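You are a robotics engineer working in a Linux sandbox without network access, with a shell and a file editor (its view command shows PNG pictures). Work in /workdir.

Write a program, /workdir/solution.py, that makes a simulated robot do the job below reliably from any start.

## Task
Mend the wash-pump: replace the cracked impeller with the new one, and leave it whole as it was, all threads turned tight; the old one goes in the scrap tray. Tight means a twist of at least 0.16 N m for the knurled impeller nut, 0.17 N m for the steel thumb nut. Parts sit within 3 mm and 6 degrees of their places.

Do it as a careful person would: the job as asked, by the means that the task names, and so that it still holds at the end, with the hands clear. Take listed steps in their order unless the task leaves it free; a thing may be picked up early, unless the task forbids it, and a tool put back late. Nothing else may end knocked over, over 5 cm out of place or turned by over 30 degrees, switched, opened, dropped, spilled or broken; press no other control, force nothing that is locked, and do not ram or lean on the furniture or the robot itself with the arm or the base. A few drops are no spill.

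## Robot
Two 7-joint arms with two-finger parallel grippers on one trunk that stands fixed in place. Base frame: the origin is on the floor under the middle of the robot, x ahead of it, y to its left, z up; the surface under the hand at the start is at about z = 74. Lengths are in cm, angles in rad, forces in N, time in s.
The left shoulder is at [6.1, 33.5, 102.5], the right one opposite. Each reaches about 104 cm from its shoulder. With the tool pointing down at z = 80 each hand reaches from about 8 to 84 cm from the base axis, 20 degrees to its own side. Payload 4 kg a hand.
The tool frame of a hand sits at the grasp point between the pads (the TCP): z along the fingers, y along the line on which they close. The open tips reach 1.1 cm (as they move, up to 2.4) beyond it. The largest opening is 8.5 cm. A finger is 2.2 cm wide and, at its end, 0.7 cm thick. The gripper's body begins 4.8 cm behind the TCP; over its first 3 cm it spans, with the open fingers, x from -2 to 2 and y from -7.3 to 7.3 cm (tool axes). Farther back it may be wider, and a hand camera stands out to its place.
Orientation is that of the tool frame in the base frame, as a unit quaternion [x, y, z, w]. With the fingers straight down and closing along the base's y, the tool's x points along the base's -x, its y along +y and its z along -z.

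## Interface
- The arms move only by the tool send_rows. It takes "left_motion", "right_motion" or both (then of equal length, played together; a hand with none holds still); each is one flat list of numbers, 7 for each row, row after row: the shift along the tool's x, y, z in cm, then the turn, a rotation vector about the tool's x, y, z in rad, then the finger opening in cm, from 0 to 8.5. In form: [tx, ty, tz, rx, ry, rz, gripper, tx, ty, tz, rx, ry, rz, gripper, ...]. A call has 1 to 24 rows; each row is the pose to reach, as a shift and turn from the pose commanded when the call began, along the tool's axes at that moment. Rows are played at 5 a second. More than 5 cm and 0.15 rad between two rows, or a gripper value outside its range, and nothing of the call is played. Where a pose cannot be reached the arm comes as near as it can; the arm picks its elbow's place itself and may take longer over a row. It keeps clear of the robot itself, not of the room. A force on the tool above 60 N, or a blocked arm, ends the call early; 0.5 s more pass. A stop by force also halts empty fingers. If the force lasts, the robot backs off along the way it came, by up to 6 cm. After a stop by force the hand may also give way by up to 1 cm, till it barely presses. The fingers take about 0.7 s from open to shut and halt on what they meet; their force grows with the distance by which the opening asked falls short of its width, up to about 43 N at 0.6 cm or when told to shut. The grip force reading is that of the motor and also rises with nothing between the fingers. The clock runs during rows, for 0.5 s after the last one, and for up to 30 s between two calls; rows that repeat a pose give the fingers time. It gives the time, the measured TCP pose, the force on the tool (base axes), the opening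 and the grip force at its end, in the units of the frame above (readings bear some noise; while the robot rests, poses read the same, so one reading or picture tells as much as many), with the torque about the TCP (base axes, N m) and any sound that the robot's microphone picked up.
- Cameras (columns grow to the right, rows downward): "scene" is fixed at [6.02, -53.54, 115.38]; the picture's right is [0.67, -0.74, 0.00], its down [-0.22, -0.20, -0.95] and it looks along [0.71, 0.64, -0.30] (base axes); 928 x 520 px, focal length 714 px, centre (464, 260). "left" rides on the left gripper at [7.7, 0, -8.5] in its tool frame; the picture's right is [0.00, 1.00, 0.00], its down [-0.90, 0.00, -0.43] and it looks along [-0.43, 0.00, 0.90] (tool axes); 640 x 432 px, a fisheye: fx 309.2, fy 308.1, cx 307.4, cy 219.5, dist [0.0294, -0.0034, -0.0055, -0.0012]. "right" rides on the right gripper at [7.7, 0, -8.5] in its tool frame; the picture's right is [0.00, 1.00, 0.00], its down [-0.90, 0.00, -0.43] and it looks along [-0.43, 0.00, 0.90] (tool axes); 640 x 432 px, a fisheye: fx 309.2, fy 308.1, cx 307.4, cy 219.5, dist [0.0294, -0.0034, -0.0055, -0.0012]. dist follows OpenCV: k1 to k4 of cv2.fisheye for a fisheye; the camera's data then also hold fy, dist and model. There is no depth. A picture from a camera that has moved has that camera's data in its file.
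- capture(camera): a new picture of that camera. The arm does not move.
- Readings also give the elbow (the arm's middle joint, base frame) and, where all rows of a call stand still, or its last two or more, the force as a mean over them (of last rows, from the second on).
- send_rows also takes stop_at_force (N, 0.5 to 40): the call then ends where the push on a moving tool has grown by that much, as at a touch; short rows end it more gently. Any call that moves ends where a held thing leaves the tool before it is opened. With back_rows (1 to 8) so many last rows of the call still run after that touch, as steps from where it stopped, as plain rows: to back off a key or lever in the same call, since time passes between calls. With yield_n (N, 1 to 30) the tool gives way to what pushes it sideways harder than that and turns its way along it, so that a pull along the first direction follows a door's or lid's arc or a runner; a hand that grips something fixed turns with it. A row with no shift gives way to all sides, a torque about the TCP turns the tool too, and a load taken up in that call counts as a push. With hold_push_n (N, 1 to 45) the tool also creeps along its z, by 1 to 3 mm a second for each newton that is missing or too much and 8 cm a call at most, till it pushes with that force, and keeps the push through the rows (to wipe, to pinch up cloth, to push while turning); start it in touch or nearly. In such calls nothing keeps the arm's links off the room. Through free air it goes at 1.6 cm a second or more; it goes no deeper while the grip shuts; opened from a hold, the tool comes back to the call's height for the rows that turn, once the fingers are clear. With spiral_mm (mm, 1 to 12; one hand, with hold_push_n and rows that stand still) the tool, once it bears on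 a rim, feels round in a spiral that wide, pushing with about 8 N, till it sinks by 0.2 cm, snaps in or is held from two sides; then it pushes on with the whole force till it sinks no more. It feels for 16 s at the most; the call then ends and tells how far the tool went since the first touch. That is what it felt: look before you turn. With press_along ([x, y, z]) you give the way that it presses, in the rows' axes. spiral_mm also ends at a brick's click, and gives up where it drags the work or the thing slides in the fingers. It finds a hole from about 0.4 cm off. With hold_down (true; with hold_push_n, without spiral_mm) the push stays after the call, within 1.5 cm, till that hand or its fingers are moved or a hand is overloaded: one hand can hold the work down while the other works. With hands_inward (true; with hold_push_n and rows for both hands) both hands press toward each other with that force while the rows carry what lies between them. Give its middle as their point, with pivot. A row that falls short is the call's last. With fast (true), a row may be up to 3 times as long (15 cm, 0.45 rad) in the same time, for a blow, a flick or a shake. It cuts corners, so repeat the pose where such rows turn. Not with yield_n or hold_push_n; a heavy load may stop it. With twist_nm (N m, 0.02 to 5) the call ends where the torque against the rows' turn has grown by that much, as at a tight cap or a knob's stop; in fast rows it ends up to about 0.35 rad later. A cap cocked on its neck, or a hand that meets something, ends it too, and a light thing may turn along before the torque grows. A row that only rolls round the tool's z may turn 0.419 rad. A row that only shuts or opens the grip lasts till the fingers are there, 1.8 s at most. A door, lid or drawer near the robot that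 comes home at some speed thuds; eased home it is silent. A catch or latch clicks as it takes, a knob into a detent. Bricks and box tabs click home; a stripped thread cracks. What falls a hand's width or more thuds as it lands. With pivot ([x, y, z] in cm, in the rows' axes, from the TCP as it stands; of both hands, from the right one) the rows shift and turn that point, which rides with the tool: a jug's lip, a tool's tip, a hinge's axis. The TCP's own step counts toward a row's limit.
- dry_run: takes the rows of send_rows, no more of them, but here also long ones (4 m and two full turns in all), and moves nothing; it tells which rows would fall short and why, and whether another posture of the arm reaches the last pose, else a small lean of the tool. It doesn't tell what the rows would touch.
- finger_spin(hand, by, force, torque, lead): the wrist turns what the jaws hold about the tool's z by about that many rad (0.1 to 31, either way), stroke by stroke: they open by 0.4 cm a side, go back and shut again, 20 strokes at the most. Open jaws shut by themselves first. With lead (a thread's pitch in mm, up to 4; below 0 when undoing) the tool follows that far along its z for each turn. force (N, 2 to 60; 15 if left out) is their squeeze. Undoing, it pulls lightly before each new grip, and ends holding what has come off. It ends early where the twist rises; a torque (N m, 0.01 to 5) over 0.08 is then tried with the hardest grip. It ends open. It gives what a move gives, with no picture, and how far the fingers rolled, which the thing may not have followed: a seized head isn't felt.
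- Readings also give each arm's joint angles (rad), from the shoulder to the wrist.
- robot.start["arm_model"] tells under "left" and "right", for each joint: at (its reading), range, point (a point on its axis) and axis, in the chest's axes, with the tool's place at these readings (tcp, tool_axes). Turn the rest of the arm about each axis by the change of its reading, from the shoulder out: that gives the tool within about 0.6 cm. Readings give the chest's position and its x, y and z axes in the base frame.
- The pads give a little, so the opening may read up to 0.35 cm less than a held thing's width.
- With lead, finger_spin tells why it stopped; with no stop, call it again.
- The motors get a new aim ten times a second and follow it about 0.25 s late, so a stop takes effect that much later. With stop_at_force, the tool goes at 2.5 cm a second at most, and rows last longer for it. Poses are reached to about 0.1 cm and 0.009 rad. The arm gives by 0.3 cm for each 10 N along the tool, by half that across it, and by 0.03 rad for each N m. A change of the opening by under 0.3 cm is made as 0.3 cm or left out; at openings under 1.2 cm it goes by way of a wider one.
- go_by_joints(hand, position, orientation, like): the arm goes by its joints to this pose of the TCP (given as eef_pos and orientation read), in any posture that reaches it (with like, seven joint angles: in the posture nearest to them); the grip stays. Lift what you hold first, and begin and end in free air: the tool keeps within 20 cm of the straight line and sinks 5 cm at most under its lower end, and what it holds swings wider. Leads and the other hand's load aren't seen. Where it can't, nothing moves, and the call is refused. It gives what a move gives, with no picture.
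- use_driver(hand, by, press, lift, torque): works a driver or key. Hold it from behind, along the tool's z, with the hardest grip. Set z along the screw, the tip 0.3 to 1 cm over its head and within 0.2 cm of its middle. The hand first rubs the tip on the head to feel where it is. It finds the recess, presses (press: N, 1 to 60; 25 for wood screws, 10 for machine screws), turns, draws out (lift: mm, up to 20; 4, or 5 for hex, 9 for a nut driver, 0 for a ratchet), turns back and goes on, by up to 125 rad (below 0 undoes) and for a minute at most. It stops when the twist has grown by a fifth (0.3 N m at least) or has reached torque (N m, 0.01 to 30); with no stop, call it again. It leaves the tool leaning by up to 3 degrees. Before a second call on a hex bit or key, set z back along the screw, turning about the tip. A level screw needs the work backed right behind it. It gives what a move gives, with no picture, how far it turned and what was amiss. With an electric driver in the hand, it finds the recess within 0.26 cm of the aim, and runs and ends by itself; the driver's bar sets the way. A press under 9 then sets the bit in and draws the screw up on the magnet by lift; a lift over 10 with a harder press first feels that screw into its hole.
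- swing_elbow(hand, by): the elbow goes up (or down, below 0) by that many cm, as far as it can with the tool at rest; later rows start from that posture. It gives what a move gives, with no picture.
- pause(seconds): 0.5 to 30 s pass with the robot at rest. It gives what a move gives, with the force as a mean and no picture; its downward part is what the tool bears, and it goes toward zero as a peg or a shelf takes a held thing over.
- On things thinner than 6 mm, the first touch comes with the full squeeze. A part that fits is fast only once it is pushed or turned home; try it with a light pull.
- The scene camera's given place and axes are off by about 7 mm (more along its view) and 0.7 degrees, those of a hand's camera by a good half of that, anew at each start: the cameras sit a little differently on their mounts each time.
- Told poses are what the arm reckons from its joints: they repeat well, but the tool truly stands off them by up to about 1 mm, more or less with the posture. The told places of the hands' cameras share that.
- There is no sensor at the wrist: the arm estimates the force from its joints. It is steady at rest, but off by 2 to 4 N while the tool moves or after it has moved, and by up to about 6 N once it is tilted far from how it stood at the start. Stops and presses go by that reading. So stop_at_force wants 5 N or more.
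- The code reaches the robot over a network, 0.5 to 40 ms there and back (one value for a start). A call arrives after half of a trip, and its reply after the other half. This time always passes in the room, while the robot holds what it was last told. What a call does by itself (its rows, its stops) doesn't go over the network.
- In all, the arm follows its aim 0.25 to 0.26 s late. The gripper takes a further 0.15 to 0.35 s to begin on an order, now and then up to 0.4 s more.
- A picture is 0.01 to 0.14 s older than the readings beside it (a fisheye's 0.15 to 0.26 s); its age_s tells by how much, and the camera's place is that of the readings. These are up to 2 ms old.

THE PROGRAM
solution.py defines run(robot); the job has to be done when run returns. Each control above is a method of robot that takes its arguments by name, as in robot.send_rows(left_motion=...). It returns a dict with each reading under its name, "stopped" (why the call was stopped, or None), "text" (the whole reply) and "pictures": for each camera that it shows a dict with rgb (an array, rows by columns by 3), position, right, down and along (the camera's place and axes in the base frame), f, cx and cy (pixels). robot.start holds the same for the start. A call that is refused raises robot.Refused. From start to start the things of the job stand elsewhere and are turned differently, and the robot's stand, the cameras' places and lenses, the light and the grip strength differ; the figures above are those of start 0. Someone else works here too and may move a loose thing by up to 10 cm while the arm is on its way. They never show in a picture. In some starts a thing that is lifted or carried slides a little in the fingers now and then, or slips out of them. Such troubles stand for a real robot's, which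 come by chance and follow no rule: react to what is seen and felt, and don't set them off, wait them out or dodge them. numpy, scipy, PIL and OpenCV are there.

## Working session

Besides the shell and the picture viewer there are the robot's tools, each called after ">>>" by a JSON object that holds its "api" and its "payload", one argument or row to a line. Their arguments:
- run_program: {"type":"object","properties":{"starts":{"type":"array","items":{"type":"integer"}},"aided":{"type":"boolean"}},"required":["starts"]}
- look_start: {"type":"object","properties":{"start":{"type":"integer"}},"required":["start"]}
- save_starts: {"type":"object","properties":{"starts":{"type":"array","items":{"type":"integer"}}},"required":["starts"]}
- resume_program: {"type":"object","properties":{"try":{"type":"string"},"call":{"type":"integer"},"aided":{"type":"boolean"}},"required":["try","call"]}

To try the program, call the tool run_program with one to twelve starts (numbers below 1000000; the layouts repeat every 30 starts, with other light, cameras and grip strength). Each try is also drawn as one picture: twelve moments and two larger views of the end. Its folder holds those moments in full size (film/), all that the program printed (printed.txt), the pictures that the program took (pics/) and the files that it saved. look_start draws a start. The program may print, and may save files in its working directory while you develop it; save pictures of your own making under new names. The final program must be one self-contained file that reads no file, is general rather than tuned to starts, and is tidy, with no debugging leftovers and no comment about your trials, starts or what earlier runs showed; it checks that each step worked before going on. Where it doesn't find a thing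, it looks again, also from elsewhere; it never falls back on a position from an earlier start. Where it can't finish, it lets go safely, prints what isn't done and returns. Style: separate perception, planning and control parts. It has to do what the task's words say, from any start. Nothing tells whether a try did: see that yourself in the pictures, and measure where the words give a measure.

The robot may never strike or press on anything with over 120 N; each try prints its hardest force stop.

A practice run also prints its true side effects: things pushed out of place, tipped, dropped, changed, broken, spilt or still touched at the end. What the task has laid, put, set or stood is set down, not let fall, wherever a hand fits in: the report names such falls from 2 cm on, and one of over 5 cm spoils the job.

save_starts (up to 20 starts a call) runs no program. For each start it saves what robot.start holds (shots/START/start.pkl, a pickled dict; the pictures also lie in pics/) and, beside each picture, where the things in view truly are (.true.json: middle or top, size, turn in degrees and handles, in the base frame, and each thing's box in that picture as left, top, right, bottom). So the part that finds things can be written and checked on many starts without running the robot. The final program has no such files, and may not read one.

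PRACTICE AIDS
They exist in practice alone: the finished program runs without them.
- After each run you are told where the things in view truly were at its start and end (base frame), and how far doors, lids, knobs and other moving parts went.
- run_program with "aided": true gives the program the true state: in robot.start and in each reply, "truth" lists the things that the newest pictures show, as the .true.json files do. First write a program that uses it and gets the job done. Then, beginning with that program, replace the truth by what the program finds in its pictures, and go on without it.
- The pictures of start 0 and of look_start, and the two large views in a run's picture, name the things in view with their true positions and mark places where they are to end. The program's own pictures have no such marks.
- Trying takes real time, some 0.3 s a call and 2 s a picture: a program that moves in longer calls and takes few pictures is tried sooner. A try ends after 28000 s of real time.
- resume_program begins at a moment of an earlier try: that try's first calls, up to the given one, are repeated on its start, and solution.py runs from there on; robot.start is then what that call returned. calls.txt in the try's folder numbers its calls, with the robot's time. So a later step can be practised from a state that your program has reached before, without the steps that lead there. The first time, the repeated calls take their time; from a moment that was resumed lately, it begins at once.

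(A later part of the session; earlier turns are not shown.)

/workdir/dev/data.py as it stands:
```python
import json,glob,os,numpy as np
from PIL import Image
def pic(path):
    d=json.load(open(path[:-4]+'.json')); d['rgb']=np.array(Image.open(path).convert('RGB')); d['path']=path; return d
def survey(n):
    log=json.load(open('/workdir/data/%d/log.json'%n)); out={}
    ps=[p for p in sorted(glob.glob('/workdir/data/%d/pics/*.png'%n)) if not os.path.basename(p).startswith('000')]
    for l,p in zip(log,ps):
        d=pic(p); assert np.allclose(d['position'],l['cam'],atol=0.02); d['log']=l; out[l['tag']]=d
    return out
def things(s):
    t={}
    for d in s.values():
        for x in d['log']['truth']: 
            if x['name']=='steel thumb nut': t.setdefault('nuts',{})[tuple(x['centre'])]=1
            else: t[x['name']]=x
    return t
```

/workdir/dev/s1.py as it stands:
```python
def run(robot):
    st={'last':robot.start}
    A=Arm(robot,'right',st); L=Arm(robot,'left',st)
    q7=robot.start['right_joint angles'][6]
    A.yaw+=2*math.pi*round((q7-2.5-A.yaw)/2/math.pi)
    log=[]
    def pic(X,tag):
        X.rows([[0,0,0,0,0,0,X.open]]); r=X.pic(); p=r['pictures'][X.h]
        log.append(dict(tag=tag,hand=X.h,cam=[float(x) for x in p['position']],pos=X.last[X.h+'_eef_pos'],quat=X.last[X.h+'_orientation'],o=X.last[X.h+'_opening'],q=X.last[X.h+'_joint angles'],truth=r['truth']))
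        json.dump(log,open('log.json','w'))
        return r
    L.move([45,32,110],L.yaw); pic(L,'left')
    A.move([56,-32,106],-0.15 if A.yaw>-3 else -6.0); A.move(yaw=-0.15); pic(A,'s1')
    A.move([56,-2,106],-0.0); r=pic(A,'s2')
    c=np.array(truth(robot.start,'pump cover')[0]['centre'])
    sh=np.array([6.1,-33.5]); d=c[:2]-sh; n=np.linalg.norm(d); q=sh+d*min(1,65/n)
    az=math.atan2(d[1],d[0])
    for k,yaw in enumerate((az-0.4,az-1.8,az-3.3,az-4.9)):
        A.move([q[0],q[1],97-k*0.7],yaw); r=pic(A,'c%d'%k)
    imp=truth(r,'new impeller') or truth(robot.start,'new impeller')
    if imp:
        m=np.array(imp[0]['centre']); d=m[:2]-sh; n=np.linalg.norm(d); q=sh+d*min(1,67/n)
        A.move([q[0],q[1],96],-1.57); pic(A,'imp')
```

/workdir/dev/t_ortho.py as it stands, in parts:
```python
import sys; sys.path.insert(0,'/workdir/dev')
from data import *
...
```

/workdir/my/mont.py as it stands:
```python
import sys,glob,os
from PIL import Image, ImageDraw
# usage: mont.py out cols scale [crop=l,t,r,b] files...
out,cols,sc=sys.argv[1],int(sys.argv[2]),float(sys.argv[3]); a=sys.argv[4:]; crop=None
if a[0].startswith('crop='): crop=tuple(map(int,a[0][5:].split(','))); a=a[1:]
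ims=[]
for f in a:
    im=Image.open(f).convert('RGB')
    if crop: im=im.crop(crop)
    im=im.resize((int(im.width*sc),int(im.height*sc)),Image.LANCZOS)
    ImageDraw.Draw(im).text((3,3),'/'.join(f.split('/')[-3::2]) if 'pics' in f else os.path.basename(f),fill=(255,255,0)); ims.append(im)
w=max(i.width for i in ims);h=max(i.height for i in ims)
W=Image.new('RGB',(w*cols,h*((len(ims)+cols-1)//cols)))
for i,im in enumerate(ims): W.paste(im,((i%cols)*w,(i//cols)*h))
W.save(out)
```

View /workdir/my/a.png

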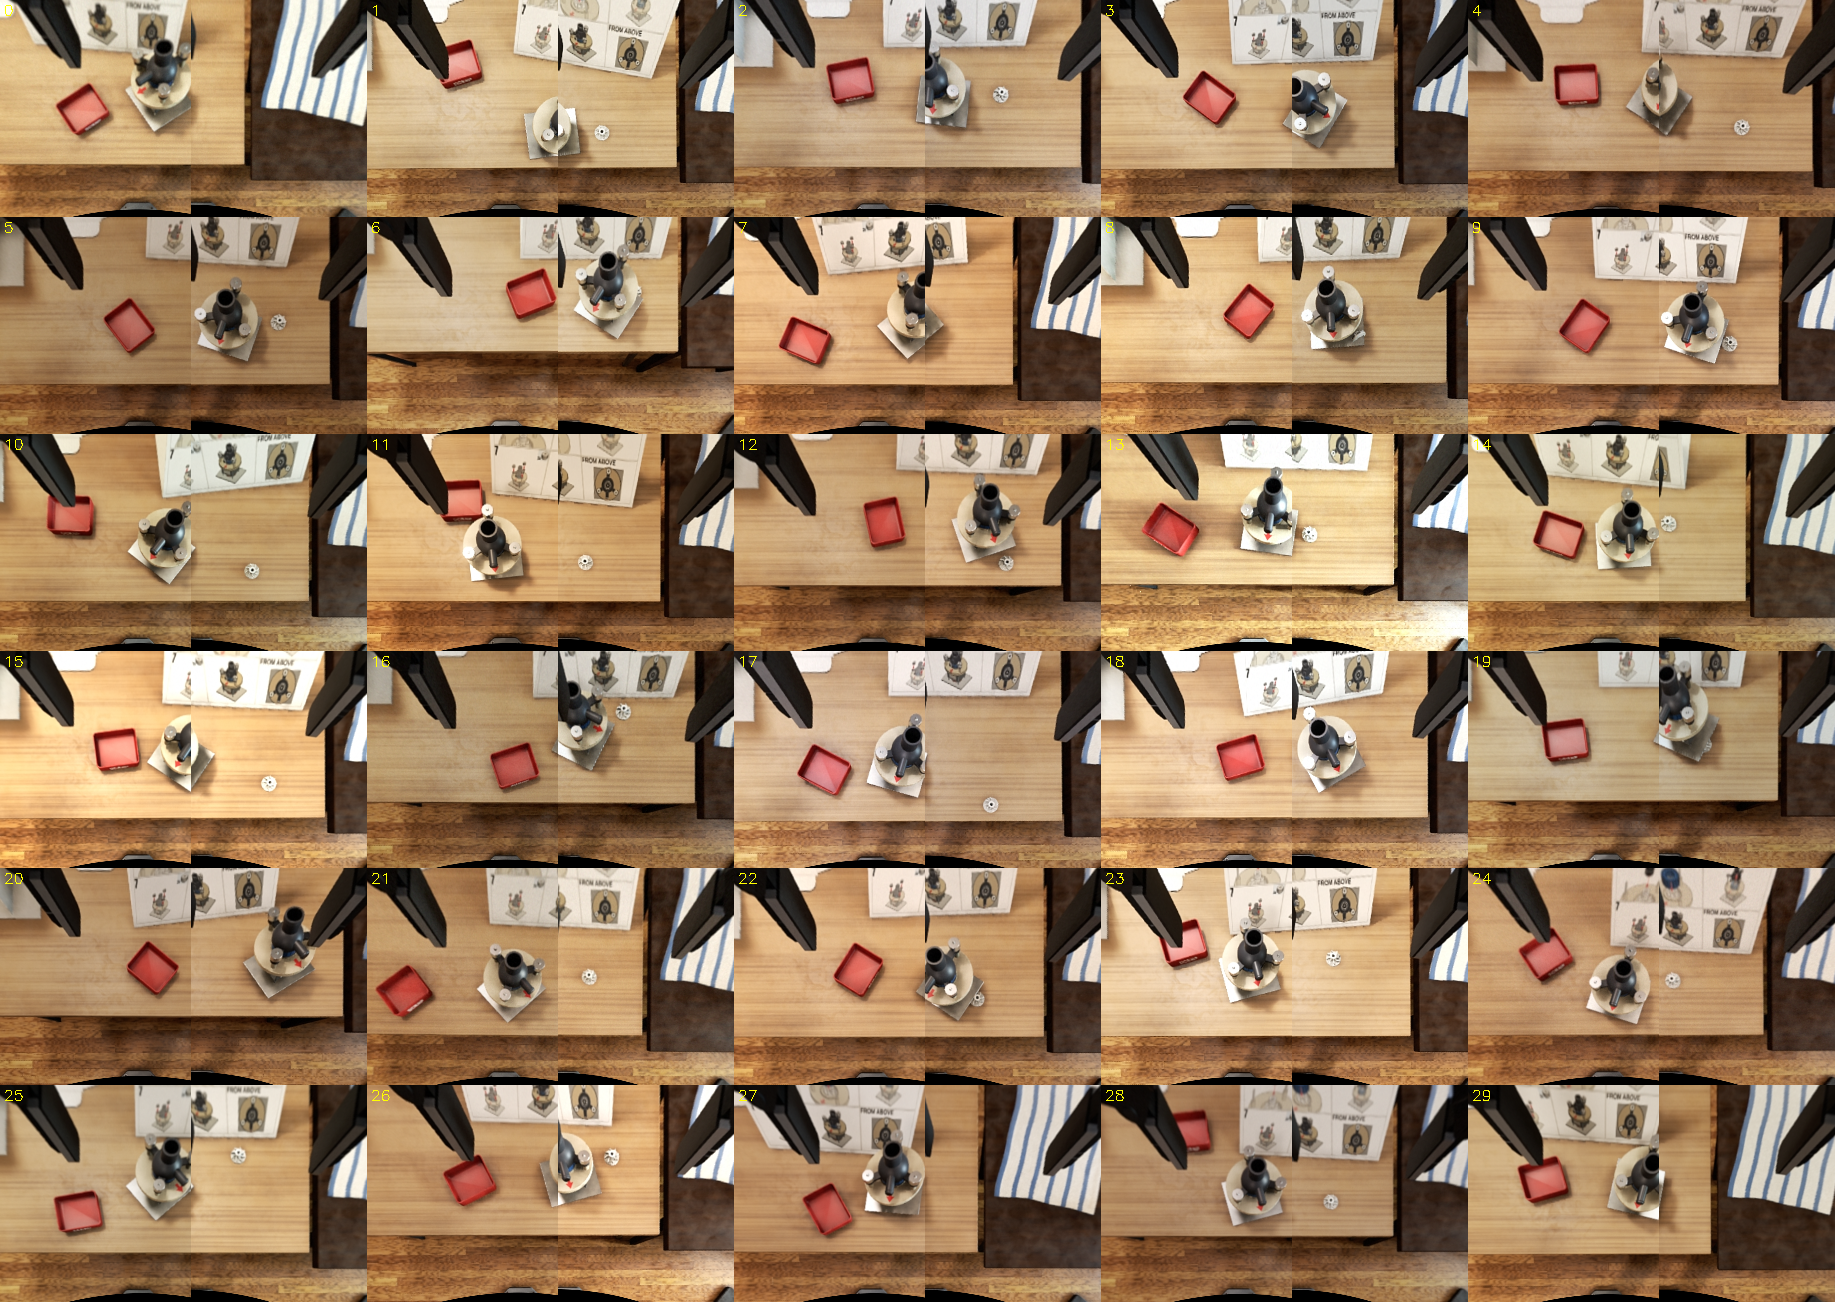

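```bash
cd /workdir; python - <<'EOF'
import sys; sys.path.insert(0,'dev')
from data import *
s=survey(12); t=survey(13)
import subprocess
subprocess.run(['python','my/mont.py','my/a.png','2','3.6','crop=190,40,440,300',s['c1']['path'],s['c3']['path'],t['c1']['path'],t['c2']['path']])
EOF
```

```text
(no output)
```

View /workdir/my/a.png

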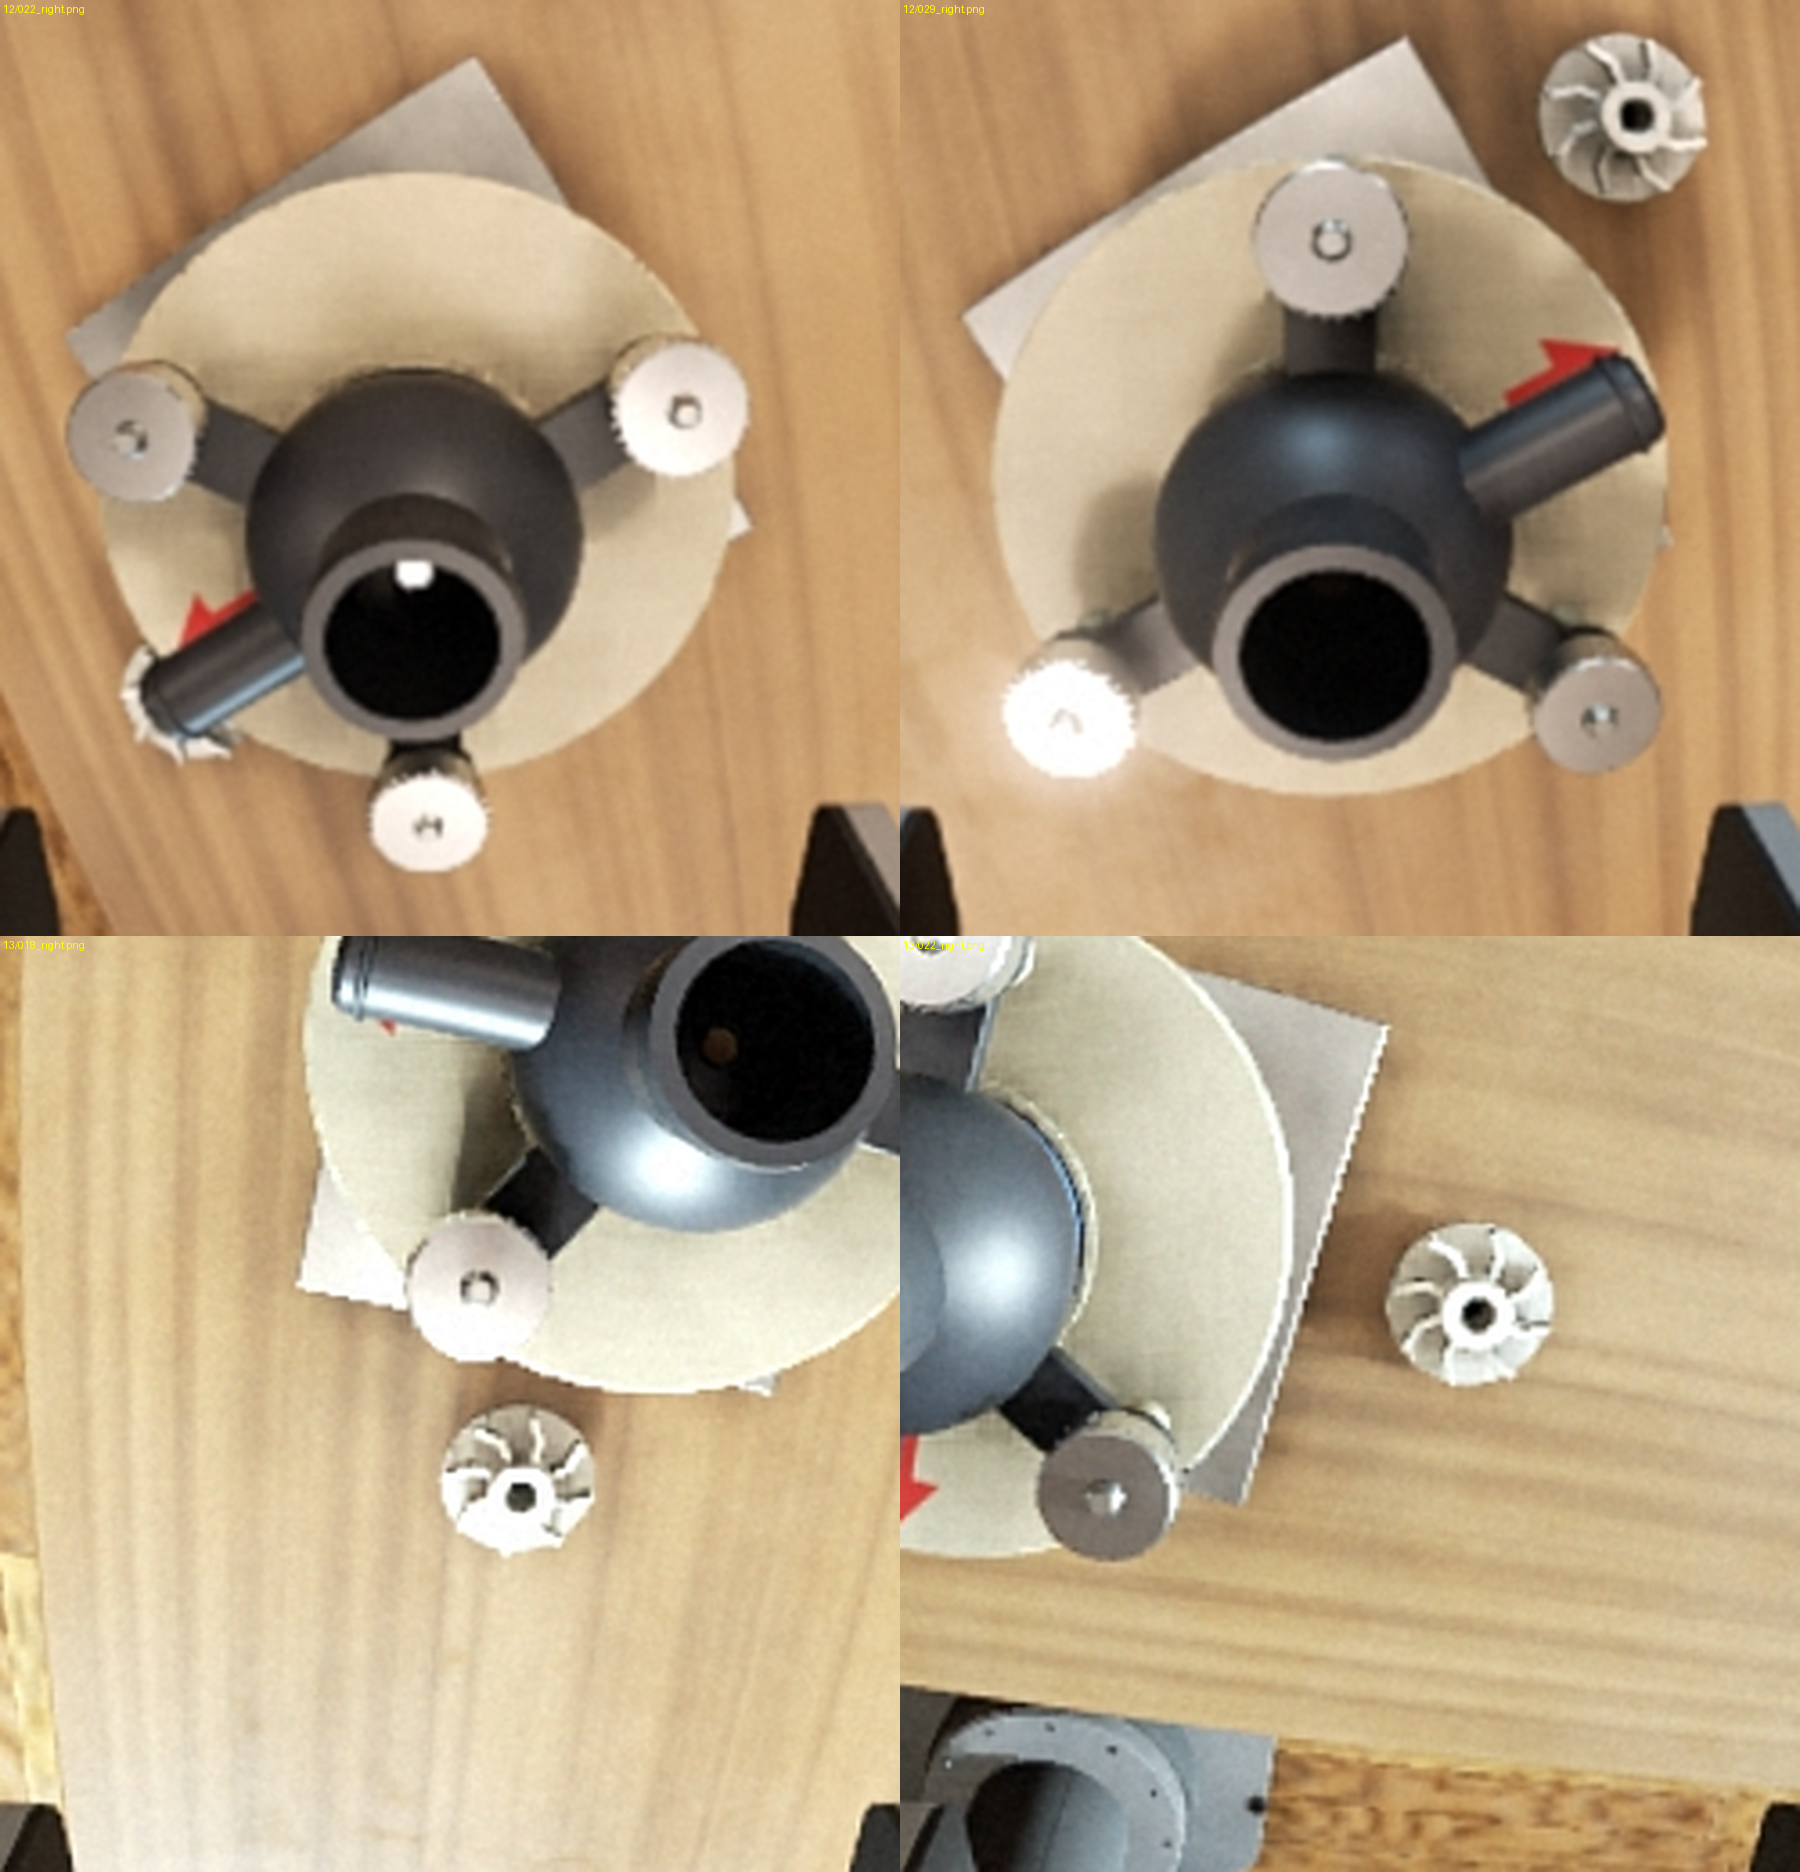

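```bash
cd /workdir && cat > src/p1_geom.py <<'EOF'


# ----------------------------------------------------------------------------
# Geometry (cm, rad; base frame unless said otherwise)
# ----------------------------------------------------------------------------

UP = np.array([0.0, 0.0, 1.0])


def rotation(vector):
    return Rotation.from_rotvec(vector).as_matrix()


def rotation_vector(matrix):
    return Rotation.from_matrix(matrix).as_rotvec()


def heading(angle):
    return np.array([math.cos(angle), math.sin(angle), 0.0])


def bearing(vector):
    return math.atan2(vector[1], vector[0])


def flat_distance(a, b):
    return math.hypot(a[0] - b[0], a[1] - b[1])


def wrap(angle, period=2 * math.pi):
    return (angle + period / 2) % period - period / 2


def at_height(point, z):
    return np.array([point[0], point[1], z], float)


class Pose:
    """Where a thing's own frame stands."""

    def __init__(self, origin, axes):
        self.origin = np.array(origin, float)
        self.axes = np.array(axes, float)

    @classmethod
    def upright(cls, origin, yaw=0.0):
        return cls(origin, rotation(UP * yaw))

    @property
    def yaw(self):
        return bearing(self.axes[:, 0])

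    @property
    def tilt(self):
        return math.acos(min(1.0, self.axes[2, 2]))

    def to_world(self, points):
        return np.asarray(points) @ self.axes.T + self.origin

    def to_own(self, points):
        return (np.asarray(points) - self.origin) @ self.axes

    def nudged(self, step):
        return Pose(self.origin + step[:3], rotation(step[3:]) @ self.axes)


def finger_reach(opening):
    """How far the fingertips stand beyond the TCP."""
    return math.sqrt(5.72 ** 2 - (opening / 2 - 0.57) ** 2) - 3.33
EOF
cat > src/p3_vision.py <<'EOF'


# ----------------------------------------------------------------------------
# Perception: pictures, and fitting a known shape to their edges
# ----------------------------------------------------------------------------

class Mount:
    """How far the hand camera sits off its told place: shift and turn in its own axes."""

    SPREAD = np.array([0.4, 0.4, 0.4, 0.008, 0.008, 0.008])

    def __init__(self):
        self.error = np.zeros(6)


class View:
    """One picture of the hand camera."""

    def __init__(self, picture, opening, mount):
        self.mount = mount
        self.told = Pose(picture["position"], Rotation.from_matrix(
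            np.array([picture["right"], picture["down"], picture["along"]]).T).as_matrix())
        self.focal = np.array([picture["f"], picture["fy"]])
        self.centre = np.array([picture["cx"], picture["cy"]])
        self.distortion = picture["dist"]
        self.rgb = cv2.GaussianBlur(np.asarray(picture["rgb"], np.float32) / 255, (0, 0), 0.7)
        lab = cv2.cvtColor(self.rgb, cv2.COLOR_RGB2Lab) * np.float32([1, 1.5, 1.5])
        self.slope_u = cv2.Sobel(lab, -1, 1, 0, scale=1 / 8)
        self.slope_v = cv2.Sobel(lab, -1, 0, 1, scale=1 / 8)
        self.clear = self._clear_of_fingers(opening)

    def _lens(self, rays):
        off_axis = np.hypot(rays[..., 0], rays[..., 1]) + 1e-9
        angle = np.minimum(np.arctan2(off_axis, rays[..., 2]), 1.5)
        bent = angle * np.polyval([*self.distortion[::-1], 1.0], angle ** 2)
        return rays[..., :2] * (bent / off_axis)[..., None] * self.focal + self.centre

    def _clear_of_fingers(self, opening):
        """Mask of the pixels that show the room."""
        mask = np.zeros(self.rgb.shape[:2], np.uint8)
        cv2.circle(mask, tuple(int(c) for c in self.centre), 335, 1, -1)
        mask[:3] = mask[-35:] = mask[:, :3] = mask[:, -3:] = 0
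        inner, tip = opening / 2 - 0.35, finger_reach(opening) + 0.3
        for side in (-1, 1):
            for outline in ([(inner, tip), (inner + 1.5, tip), (inner + 2.0, -1.5), (inner, -1.5)],
                            [(inner, 0.0), (inner + 3.2, 0.0), (7.8, -4.5), (min(inner, 1.5), -4.5)]):
                corners = np.array([(x, side * y, z) for y, z in outline for x in (-2.0, 1.5)])
                pixels = self._lens((corners - CAMERA_PLACE) @ CAMERA_AXES)
                cv2.fillConvexPoly(mask, cv2.convexHull(pixels.astype(np.int32)), 0)
        return mask.astype(np.float32)

    def camera(self, error=None):
        error = self.mount.error if error is None else error
        return Pose(self.told.to_world(error[:3]), self.told.axes @ rotation(error[3:]))

    def project(self, points, error=None):
        return self._lens(self.camera(error).to_own(points))

    @staticmethod
    def sample(image, pixels):
        """The image's values at a 2-D array of pixel places."""
        return cv2.remap(image, pixels.astype(np.float32), None, cv2.INTER_LINEAR)

    def shows(self, pixels):
        return self.sample(self.clear, pixels) > 0.99

    def nearest_edges(self, pixels, normals, reach):
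        """Offset along each normal to the likeliest edge, and that edge's strength (0 to 1)."""
        offsets = np.arange(-reach - 1.0, reach + 1.25, 0.5)
        places = pixels[:, None] + offsets[None, :, None] * normals[:, None]
        du, dv = self.sample(self.slope_u, places), self.sample(self.slope_v, places)
        nu, nv = normals[:, 0, None, None], normals[:, 1, None, None]
        across = ((du * nu + dv * nv) ** 2).sum(2)
        along = ((du * nv - dv * nu) ** 2).sum(2)
        slope = np.sqrt(np.maximum(across - along, 0))
        before, here, after = slope[:, :-2], slope[:, 1:-1], slope[:, 2:]
        strength = np.where((here > before) & (here >= after), here ** 2 / (here ** 2 + 9.0), 0)
        best = np.argmax(strength * here ** 0.25 * np.exp(-(offsets[1:-1] / reach) ** 2), axis=1)
        rows = np.arange(len(pixels))
        a, b, c = before[rows, best], here[rows, best], after[rows, best]
        between = np.clip(0.25 * (c - a) / np.maximum(2 * b - a - c, 1e-6), -0.25, 0.25)
        return offsets[1:-1][best] + between, strength[rows, best]


class Match:
    """A shape's visible edge points in one view, each paired with the picture's nearest edge."""

    def __init__(self, view, shape, pose, reach):
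        self.view = view
        points, tangents = shape.seen_from(pose.to_own(view.camera().origin))
        pixels = view.project(pose.to_world(points))
        run = view.project(pose.to_world(points + 0.02 * tangents)) - pixels
        normals = run[:, ::-1] * [1, -1] / (np.linalg.norm(run, axis=1, keepdims=True) + 1e-9)
        shown = view.shows(pixels[None])[0]
        self.points, self.pixels, self.normals = points[shown], pixels[shown], normals[shown]
        self.offsets = self.strength = np.zeros(0)
        if shown.any():
            self.offsets, self.strength = view.nearest_edges(self.pixels, self.normals, reach)

    def weights(self, scale):
        return self.strength / (1 + (self.offsets / scale) ** 2) ** 2

    def shift(self, pose, error=None):
        """How far the points move along their normals with another pose or mount."""
        moved = self.view.project(pose.to_world(self.points), error)
        return ((moved - self.pixels) * self.normals).sum(1)


ON_TABLE = np.array([3.0, 3.0, 0.0, 0.0, 0.0, 0.0])
TURNING = np.array([3.0, 3.0, 0.0, 0.0, 0.0, 0.3])
FREE = np.array([3.0, 3.0, 1.0, 0.2, 0.2, 0.3])


def fit_shape(views, shape, pose, freedom, reaches=(8, 5, 3, 2, 2), calibrate=False):
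    """Moves pose (within freedom) till the shape's edges lie on those of the views.

    With calibrate the camera's mount is estimated too. Returns the pose and the
    share of the visible outline that the pictures confirm.
    """
    mount = views[0].mount
    spread = np.concatenate([freedom, Mount.SPREAD * calibrate])
    free = np.flatnonzero(spread)
    for reach in reaches:
        normal = np.diag(1 / spread[free] ** 2)
        right = -np.concatenate([np.zeros(6), mount.error])[free] / spread[free] ** 2
        for view in views:
            match = Match(view, shape, pose, reach)
            probes = np.eye(12)[free] * 1e-3
            slopes = np.array([match.shift(pose.nudged(p[:6]), mount.error + p[6:]) for p in probes]) * 1e3
            weighted = slopes * match.weights(0.6 * reach)
            normal += weighted @ slopes.T
            right += weighted @ match.offsets
        step = np.zeros(12)
        step[free] = np.linalg.solve(normal, right)
        pose = pose.nudged(step[:6])
        mount.error = mount.error + step[6:]
    return pose, agreement(views, shape, pose)


def agreement(views, shape, pose):
    votes = np.concatenate([Match(view, shape, pose, 2).weights(1.8) for view in views])
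    return votes.sum() / max(len(votes), 0.25 * len(views) * shape.size)
EOF
cat > src/p2_shapes.py <<'EOF'


# ----------------------------------------------------------------------------
# What the robot and the parts look like
# ----------------------------------------------------------------------------

CAMERA_PLACE = np.array([7.7, 0.0, -8.5])
CAMERA_AXES = np.array([[0.0, -0.902, -0.431], [1.0, 0.0, 0.0], [0.0, -0.431, 0.902]])
EDGE_STEP = 0.2


class Shape:
    """Edges to look for, and upright solids that hide them, in a thing's own frame."""

    def __init__(self):
        self.points = np.zeros((0, 3))
        self.tangents = np.zeros((0, 3))
        self.radii = np.zeros(0)
        self.solids = np.zeros((0, 5))

    @property
    def size(self):
        return len(self.points)

    def _add(self, points, tangents, radius=0.0):
        self.points = np.vstack([self.points, points])
        self.tangents = np.vstack([self.tangents, np.broadcast_to(tangents, points.shape)])
        self.radii = np.concatenate([self.radii, np.full(len(points), radius)])
        return self

    def circle(self, radius, z, at=(0, 0), span=(-math.pi, math.pi)):
        count = max(12, round(radius * (span[1] - span[0]) / EDGE_STEP))
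        angles = span[0] + (np.arange(count) + 0.5) * (span[1] - span[0]) / count
        out = np.stack([np.cos(angles), np.sin(angles), 0 * angles], 1)
        return self._add(out * radius + at_height(at, z), np.cross(UP, out))

    def line(self, start, end, radius=0.0):
        """A straight edge or, with a radius, one side of a round rod's outline."""
        run = np.subtract(end, start)
        count = max(2, round(np.linalg.norm(run) / EDGE_STEP))
        steps = (np.arange(count)[:, None] + 0.5) / count
        return self._add(start + steps * run, run / np.linalg.norm(run), radius)

    def polygon(self, corners, z):
        for start, end in zip(corners, corners[1:] + corners[:1]):
            self.line((*start, z), (*end, z))
        return self

    def rod(self, start, end, radius):
        return self.line(start, end, radius).line(start, end, -radius)

    def solid(self, radius, bottom, top, at=(0, 0)):
        self.solids = np.vstack([self.solids, [at[0], at[1], radius, bottom, top]])
        return self

    def drum(self, radius, bottom, top, at=(0, 0)):
        """An upright cylinder with its top rim and sides."""
        self.circle(radius, top, at).rod(at_height(at, bottom), at_height(at, top), radius)
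        return self.solid(radius, bottom, top, at)

    def add(self, other, origin=(0, 0, 0), yaw=0.0):
        pose = Pose.upright(origin, yaw)
        self.points = np.vstack([self.points, pose.to_world(other.points)])
        self.tangents = np.vstack([self.tangents, other.tangents @ pose.axes.T])
        self.radii = np.concatenate([self.radii, other.radii])
        for x, y, radius, bottom, top in other.solids:
            self.solid(radius, bottom + origin[2], top + origin[2], pose.to_world([x, y, 0]))
        return self

    def outline(self, eye):
        side = np.cross(self.tangents, self.points - eye)
        return self.points + side * (self.radii / (np.linalg.norm(side, axis=1) + 1e-9))[:, None]

    def hidden(self, points, eye):
        ray = (eye - points)[:, None]
        start = points[:, None, :2] - self.solids[:, :2]
        rise = np.maximum(ray[..., 2], 1e-3)
        enter = np.maximum((self.solids[:, 3] - points[:, 2:]) / rise, 0)
        leave = (self.solids[:, 4] - points[:, 2:]) / rise
        closest = -(start * ray[..., :2]).sum(2) / ((ray[..., :2] ** 2).sum(2) + 1e-9)
        closest = np.minimum(np.maximum(closest, enter), leave)
        miss = np.linalg.norm(start + closest[..., None] * ray[..., :2], axis=2)
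        margin = np.minimum(0.08 * closest * rise, 0.15) - 0.04
        return ((leave > enter + 1e-3) & (miss < self.solids[:, 2] + margin)).any(1)

    def seen_from(self, eye):
        points = self.outline(eye)
        visible = ~self.hidden(points, eye)
        return points[visible], self.tangents[visible]
EOF
cat > dev/lib.py <<'EOF'
import sys,glob,time,math
sys.path.insert(0,'/workdir/dev')
from data import *
import cv2
for f in sorted(glob.glob('/workdir/src/p[0-5]*.py')): exec(compile(open(f).read(),f,'exec'))
def overlay(view,items,scale=3,crop=None,mask=True,rad=None):
    im=(view.rgb*255).astype('u1').copy()
    if mask: im[view.clear<0.5]=(im[view.clear<0.5]*0.6+[0,0,80]).astype('u1')
    im=cv2.resize(im,None,fx=scale,fy=scale,interpolation=cv2.INTER_CUBIC); allp=[]
    for shape,pose in items:
        m=Match(view,shape,pose,2); w=m.weights(1.8); allp+=list(m.pixels)
        for p,x in zip(m.pixels,w):
            cv2.circle(im,tuple(int(round(c)) for c in (p+0.5)*scale-0.5),1,(0,255,0) if x>0.4 else (255,0,255),-1)
    if rad and allp:
        a=np.array(allp); c=((a.min(0)+a.max(0))/2).astype(int); c=np.clip(c,rad,[640-rad,432-rad]); crop=(c[0]-rad,c[1]-rad,c[0]+rad,c[1]+rad)
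    if crop: im=im[crop[1]*scale:crop[3]*scale,crop[0]*scale:crop[2]*scale]
    return im
def sheet(ims,cols,out='/workdir/my/a.png',labels=None):
    h=max(i.shape[0] for i in ims); w=max(i.shape[1] for i in ims); W=np.zeros((h*((len(ims)+cols-1)//cols),w*cols,3),'u1')
    for k,i in enumerate(ims):
        i=np.ascontiguousarray(i if i.ndim==3 else np.dstack([i]*3))
        if labels: cv2.putText(i,str(labels[k]),(3,14),0,0.5,(255,255,0),1)
        W[k//cols*h:k//cols*h+i.shape[0],k%cols*w:k%cols*w+i.shape[1]]=i
    Image.fromarray(W).save(out)
def true_pump(s):
    t=things(s); n=np.array(list(t['nuts']))[:3]; c=n.mean(0); z=np.cross(n[1]-n[0],n[2]-n[0]); z/=np.linalg.norm(z)*np.sign(z[2])
    x=c-n[0]; x-=z*(x@z); x/=np.linalg.norm(x)
    want=heading(math.radians(t['pump cover']['yaw']+270))
    x=max([(c-k)/np.linalg.norm(c-k) for k in n],key=lambda v:v@want); x-=z*(x@z); x/=np.linalg.norm(x)
    return Pose(c-10.9*z,np.array([x,np.cross(z,x),z]).T)
EOF
cat > dev/t_geo.py <<'EOF'
exec(open('/workdir/dev/lib.py').read())
G=dict(fr=7.2,fz=7.6,px0=-6.5,px1=6.5,py=6.5,pz=0.4,nr=1.22,nz=11.6,sr=5.8,po=1.8,pi=1.45,pt=14.8,dr=3.1,dz=10.2,lw=0.8,lz=10.2,orad=0.75,oz=11.2)
def pump(g):
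    s=Shape().circle(g['fr'],g['fz']).solid(g['fr'],g['fz']-0.3,g['fz'])
    s.polygon([(g['px0'],-g['py']),(g['px1'],-g['py']),(g['px1'],g['py']),(g['px0'],g['py'])],g['pz']).solid(4.5,0.5,7)
    s.circle(g['po'],g['pt']).circle(g['pi'],g['pt']).solid(g['po'],11,g['pt']).circle(g['dr'],g['dz']).solid(3.0,7.6,g['dz']+.8).solid(2.5,7.6,g['dz']+1.8)
    s.rod((3.3,0,g['oz']),(6.0,0,g['oz']),g['orad'])
    for x in (3.4,4.2,5,5.8,6.3): s.solid(0.6,g['oz']-.5,g['oz']+.5,(x,0))
    for a in (60,180,300):
        l=Shape().circle(g['nr'],g['nz'],(g['sr'],0)).solid(g['nr'],7.6,g['nz'],(g['sr'],0))
        for y in(-1,1): l.line((3.3,y*g['lw'],g['lz']),(4.7,y*g['lw'],g['lz']))
        l.solid(0.75,9.6,g['lz'],(3.4,0)).solid(0.75,9.6,g['lz'],(4.3,0))
        s.add(l,yaw=math.radians(a))
    return s
if __name__=='__main__':
    ims=[]
    for n in (12,13):
        s=survey(n); m=Mount(); vs=[View(s[t],8.5,m) for t in ('c0','c1','c2','c3')]
        t0=time.time(); p0=true_pump(s); p,q=fit_shape(vs,pump(G),p0,FREE,(12,10,8,6,4,3,2,2),True); print(time.time()-t0,q,m.error.round(3),p.origin-p0.origin,np.degrees([p.yaw-p0.yaw,p.tilt]))
        ims+=[overlay(v,[(pump(G),p)],3,rad=140) for v in vs[1:4:2]]
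    sheet(ims,2)
EOF
python dev/t_geo.py
```

```text
0.16755032539367676 0.611995205789952 [-0.092 -0.094  0.5   -0.006  0.007 -0.   ] [ 0.0916336  -0.08347333 -0.83413964] [0.16969188 0.13007645]
0.18445539474487305 0.5230360438488821 [-0.406 -0.165 -0.03  -0.009 -0.003 -0.   ] [-0.09206102 -0.17186979  0.43263824] [-0.26601008  0.60705555]
```

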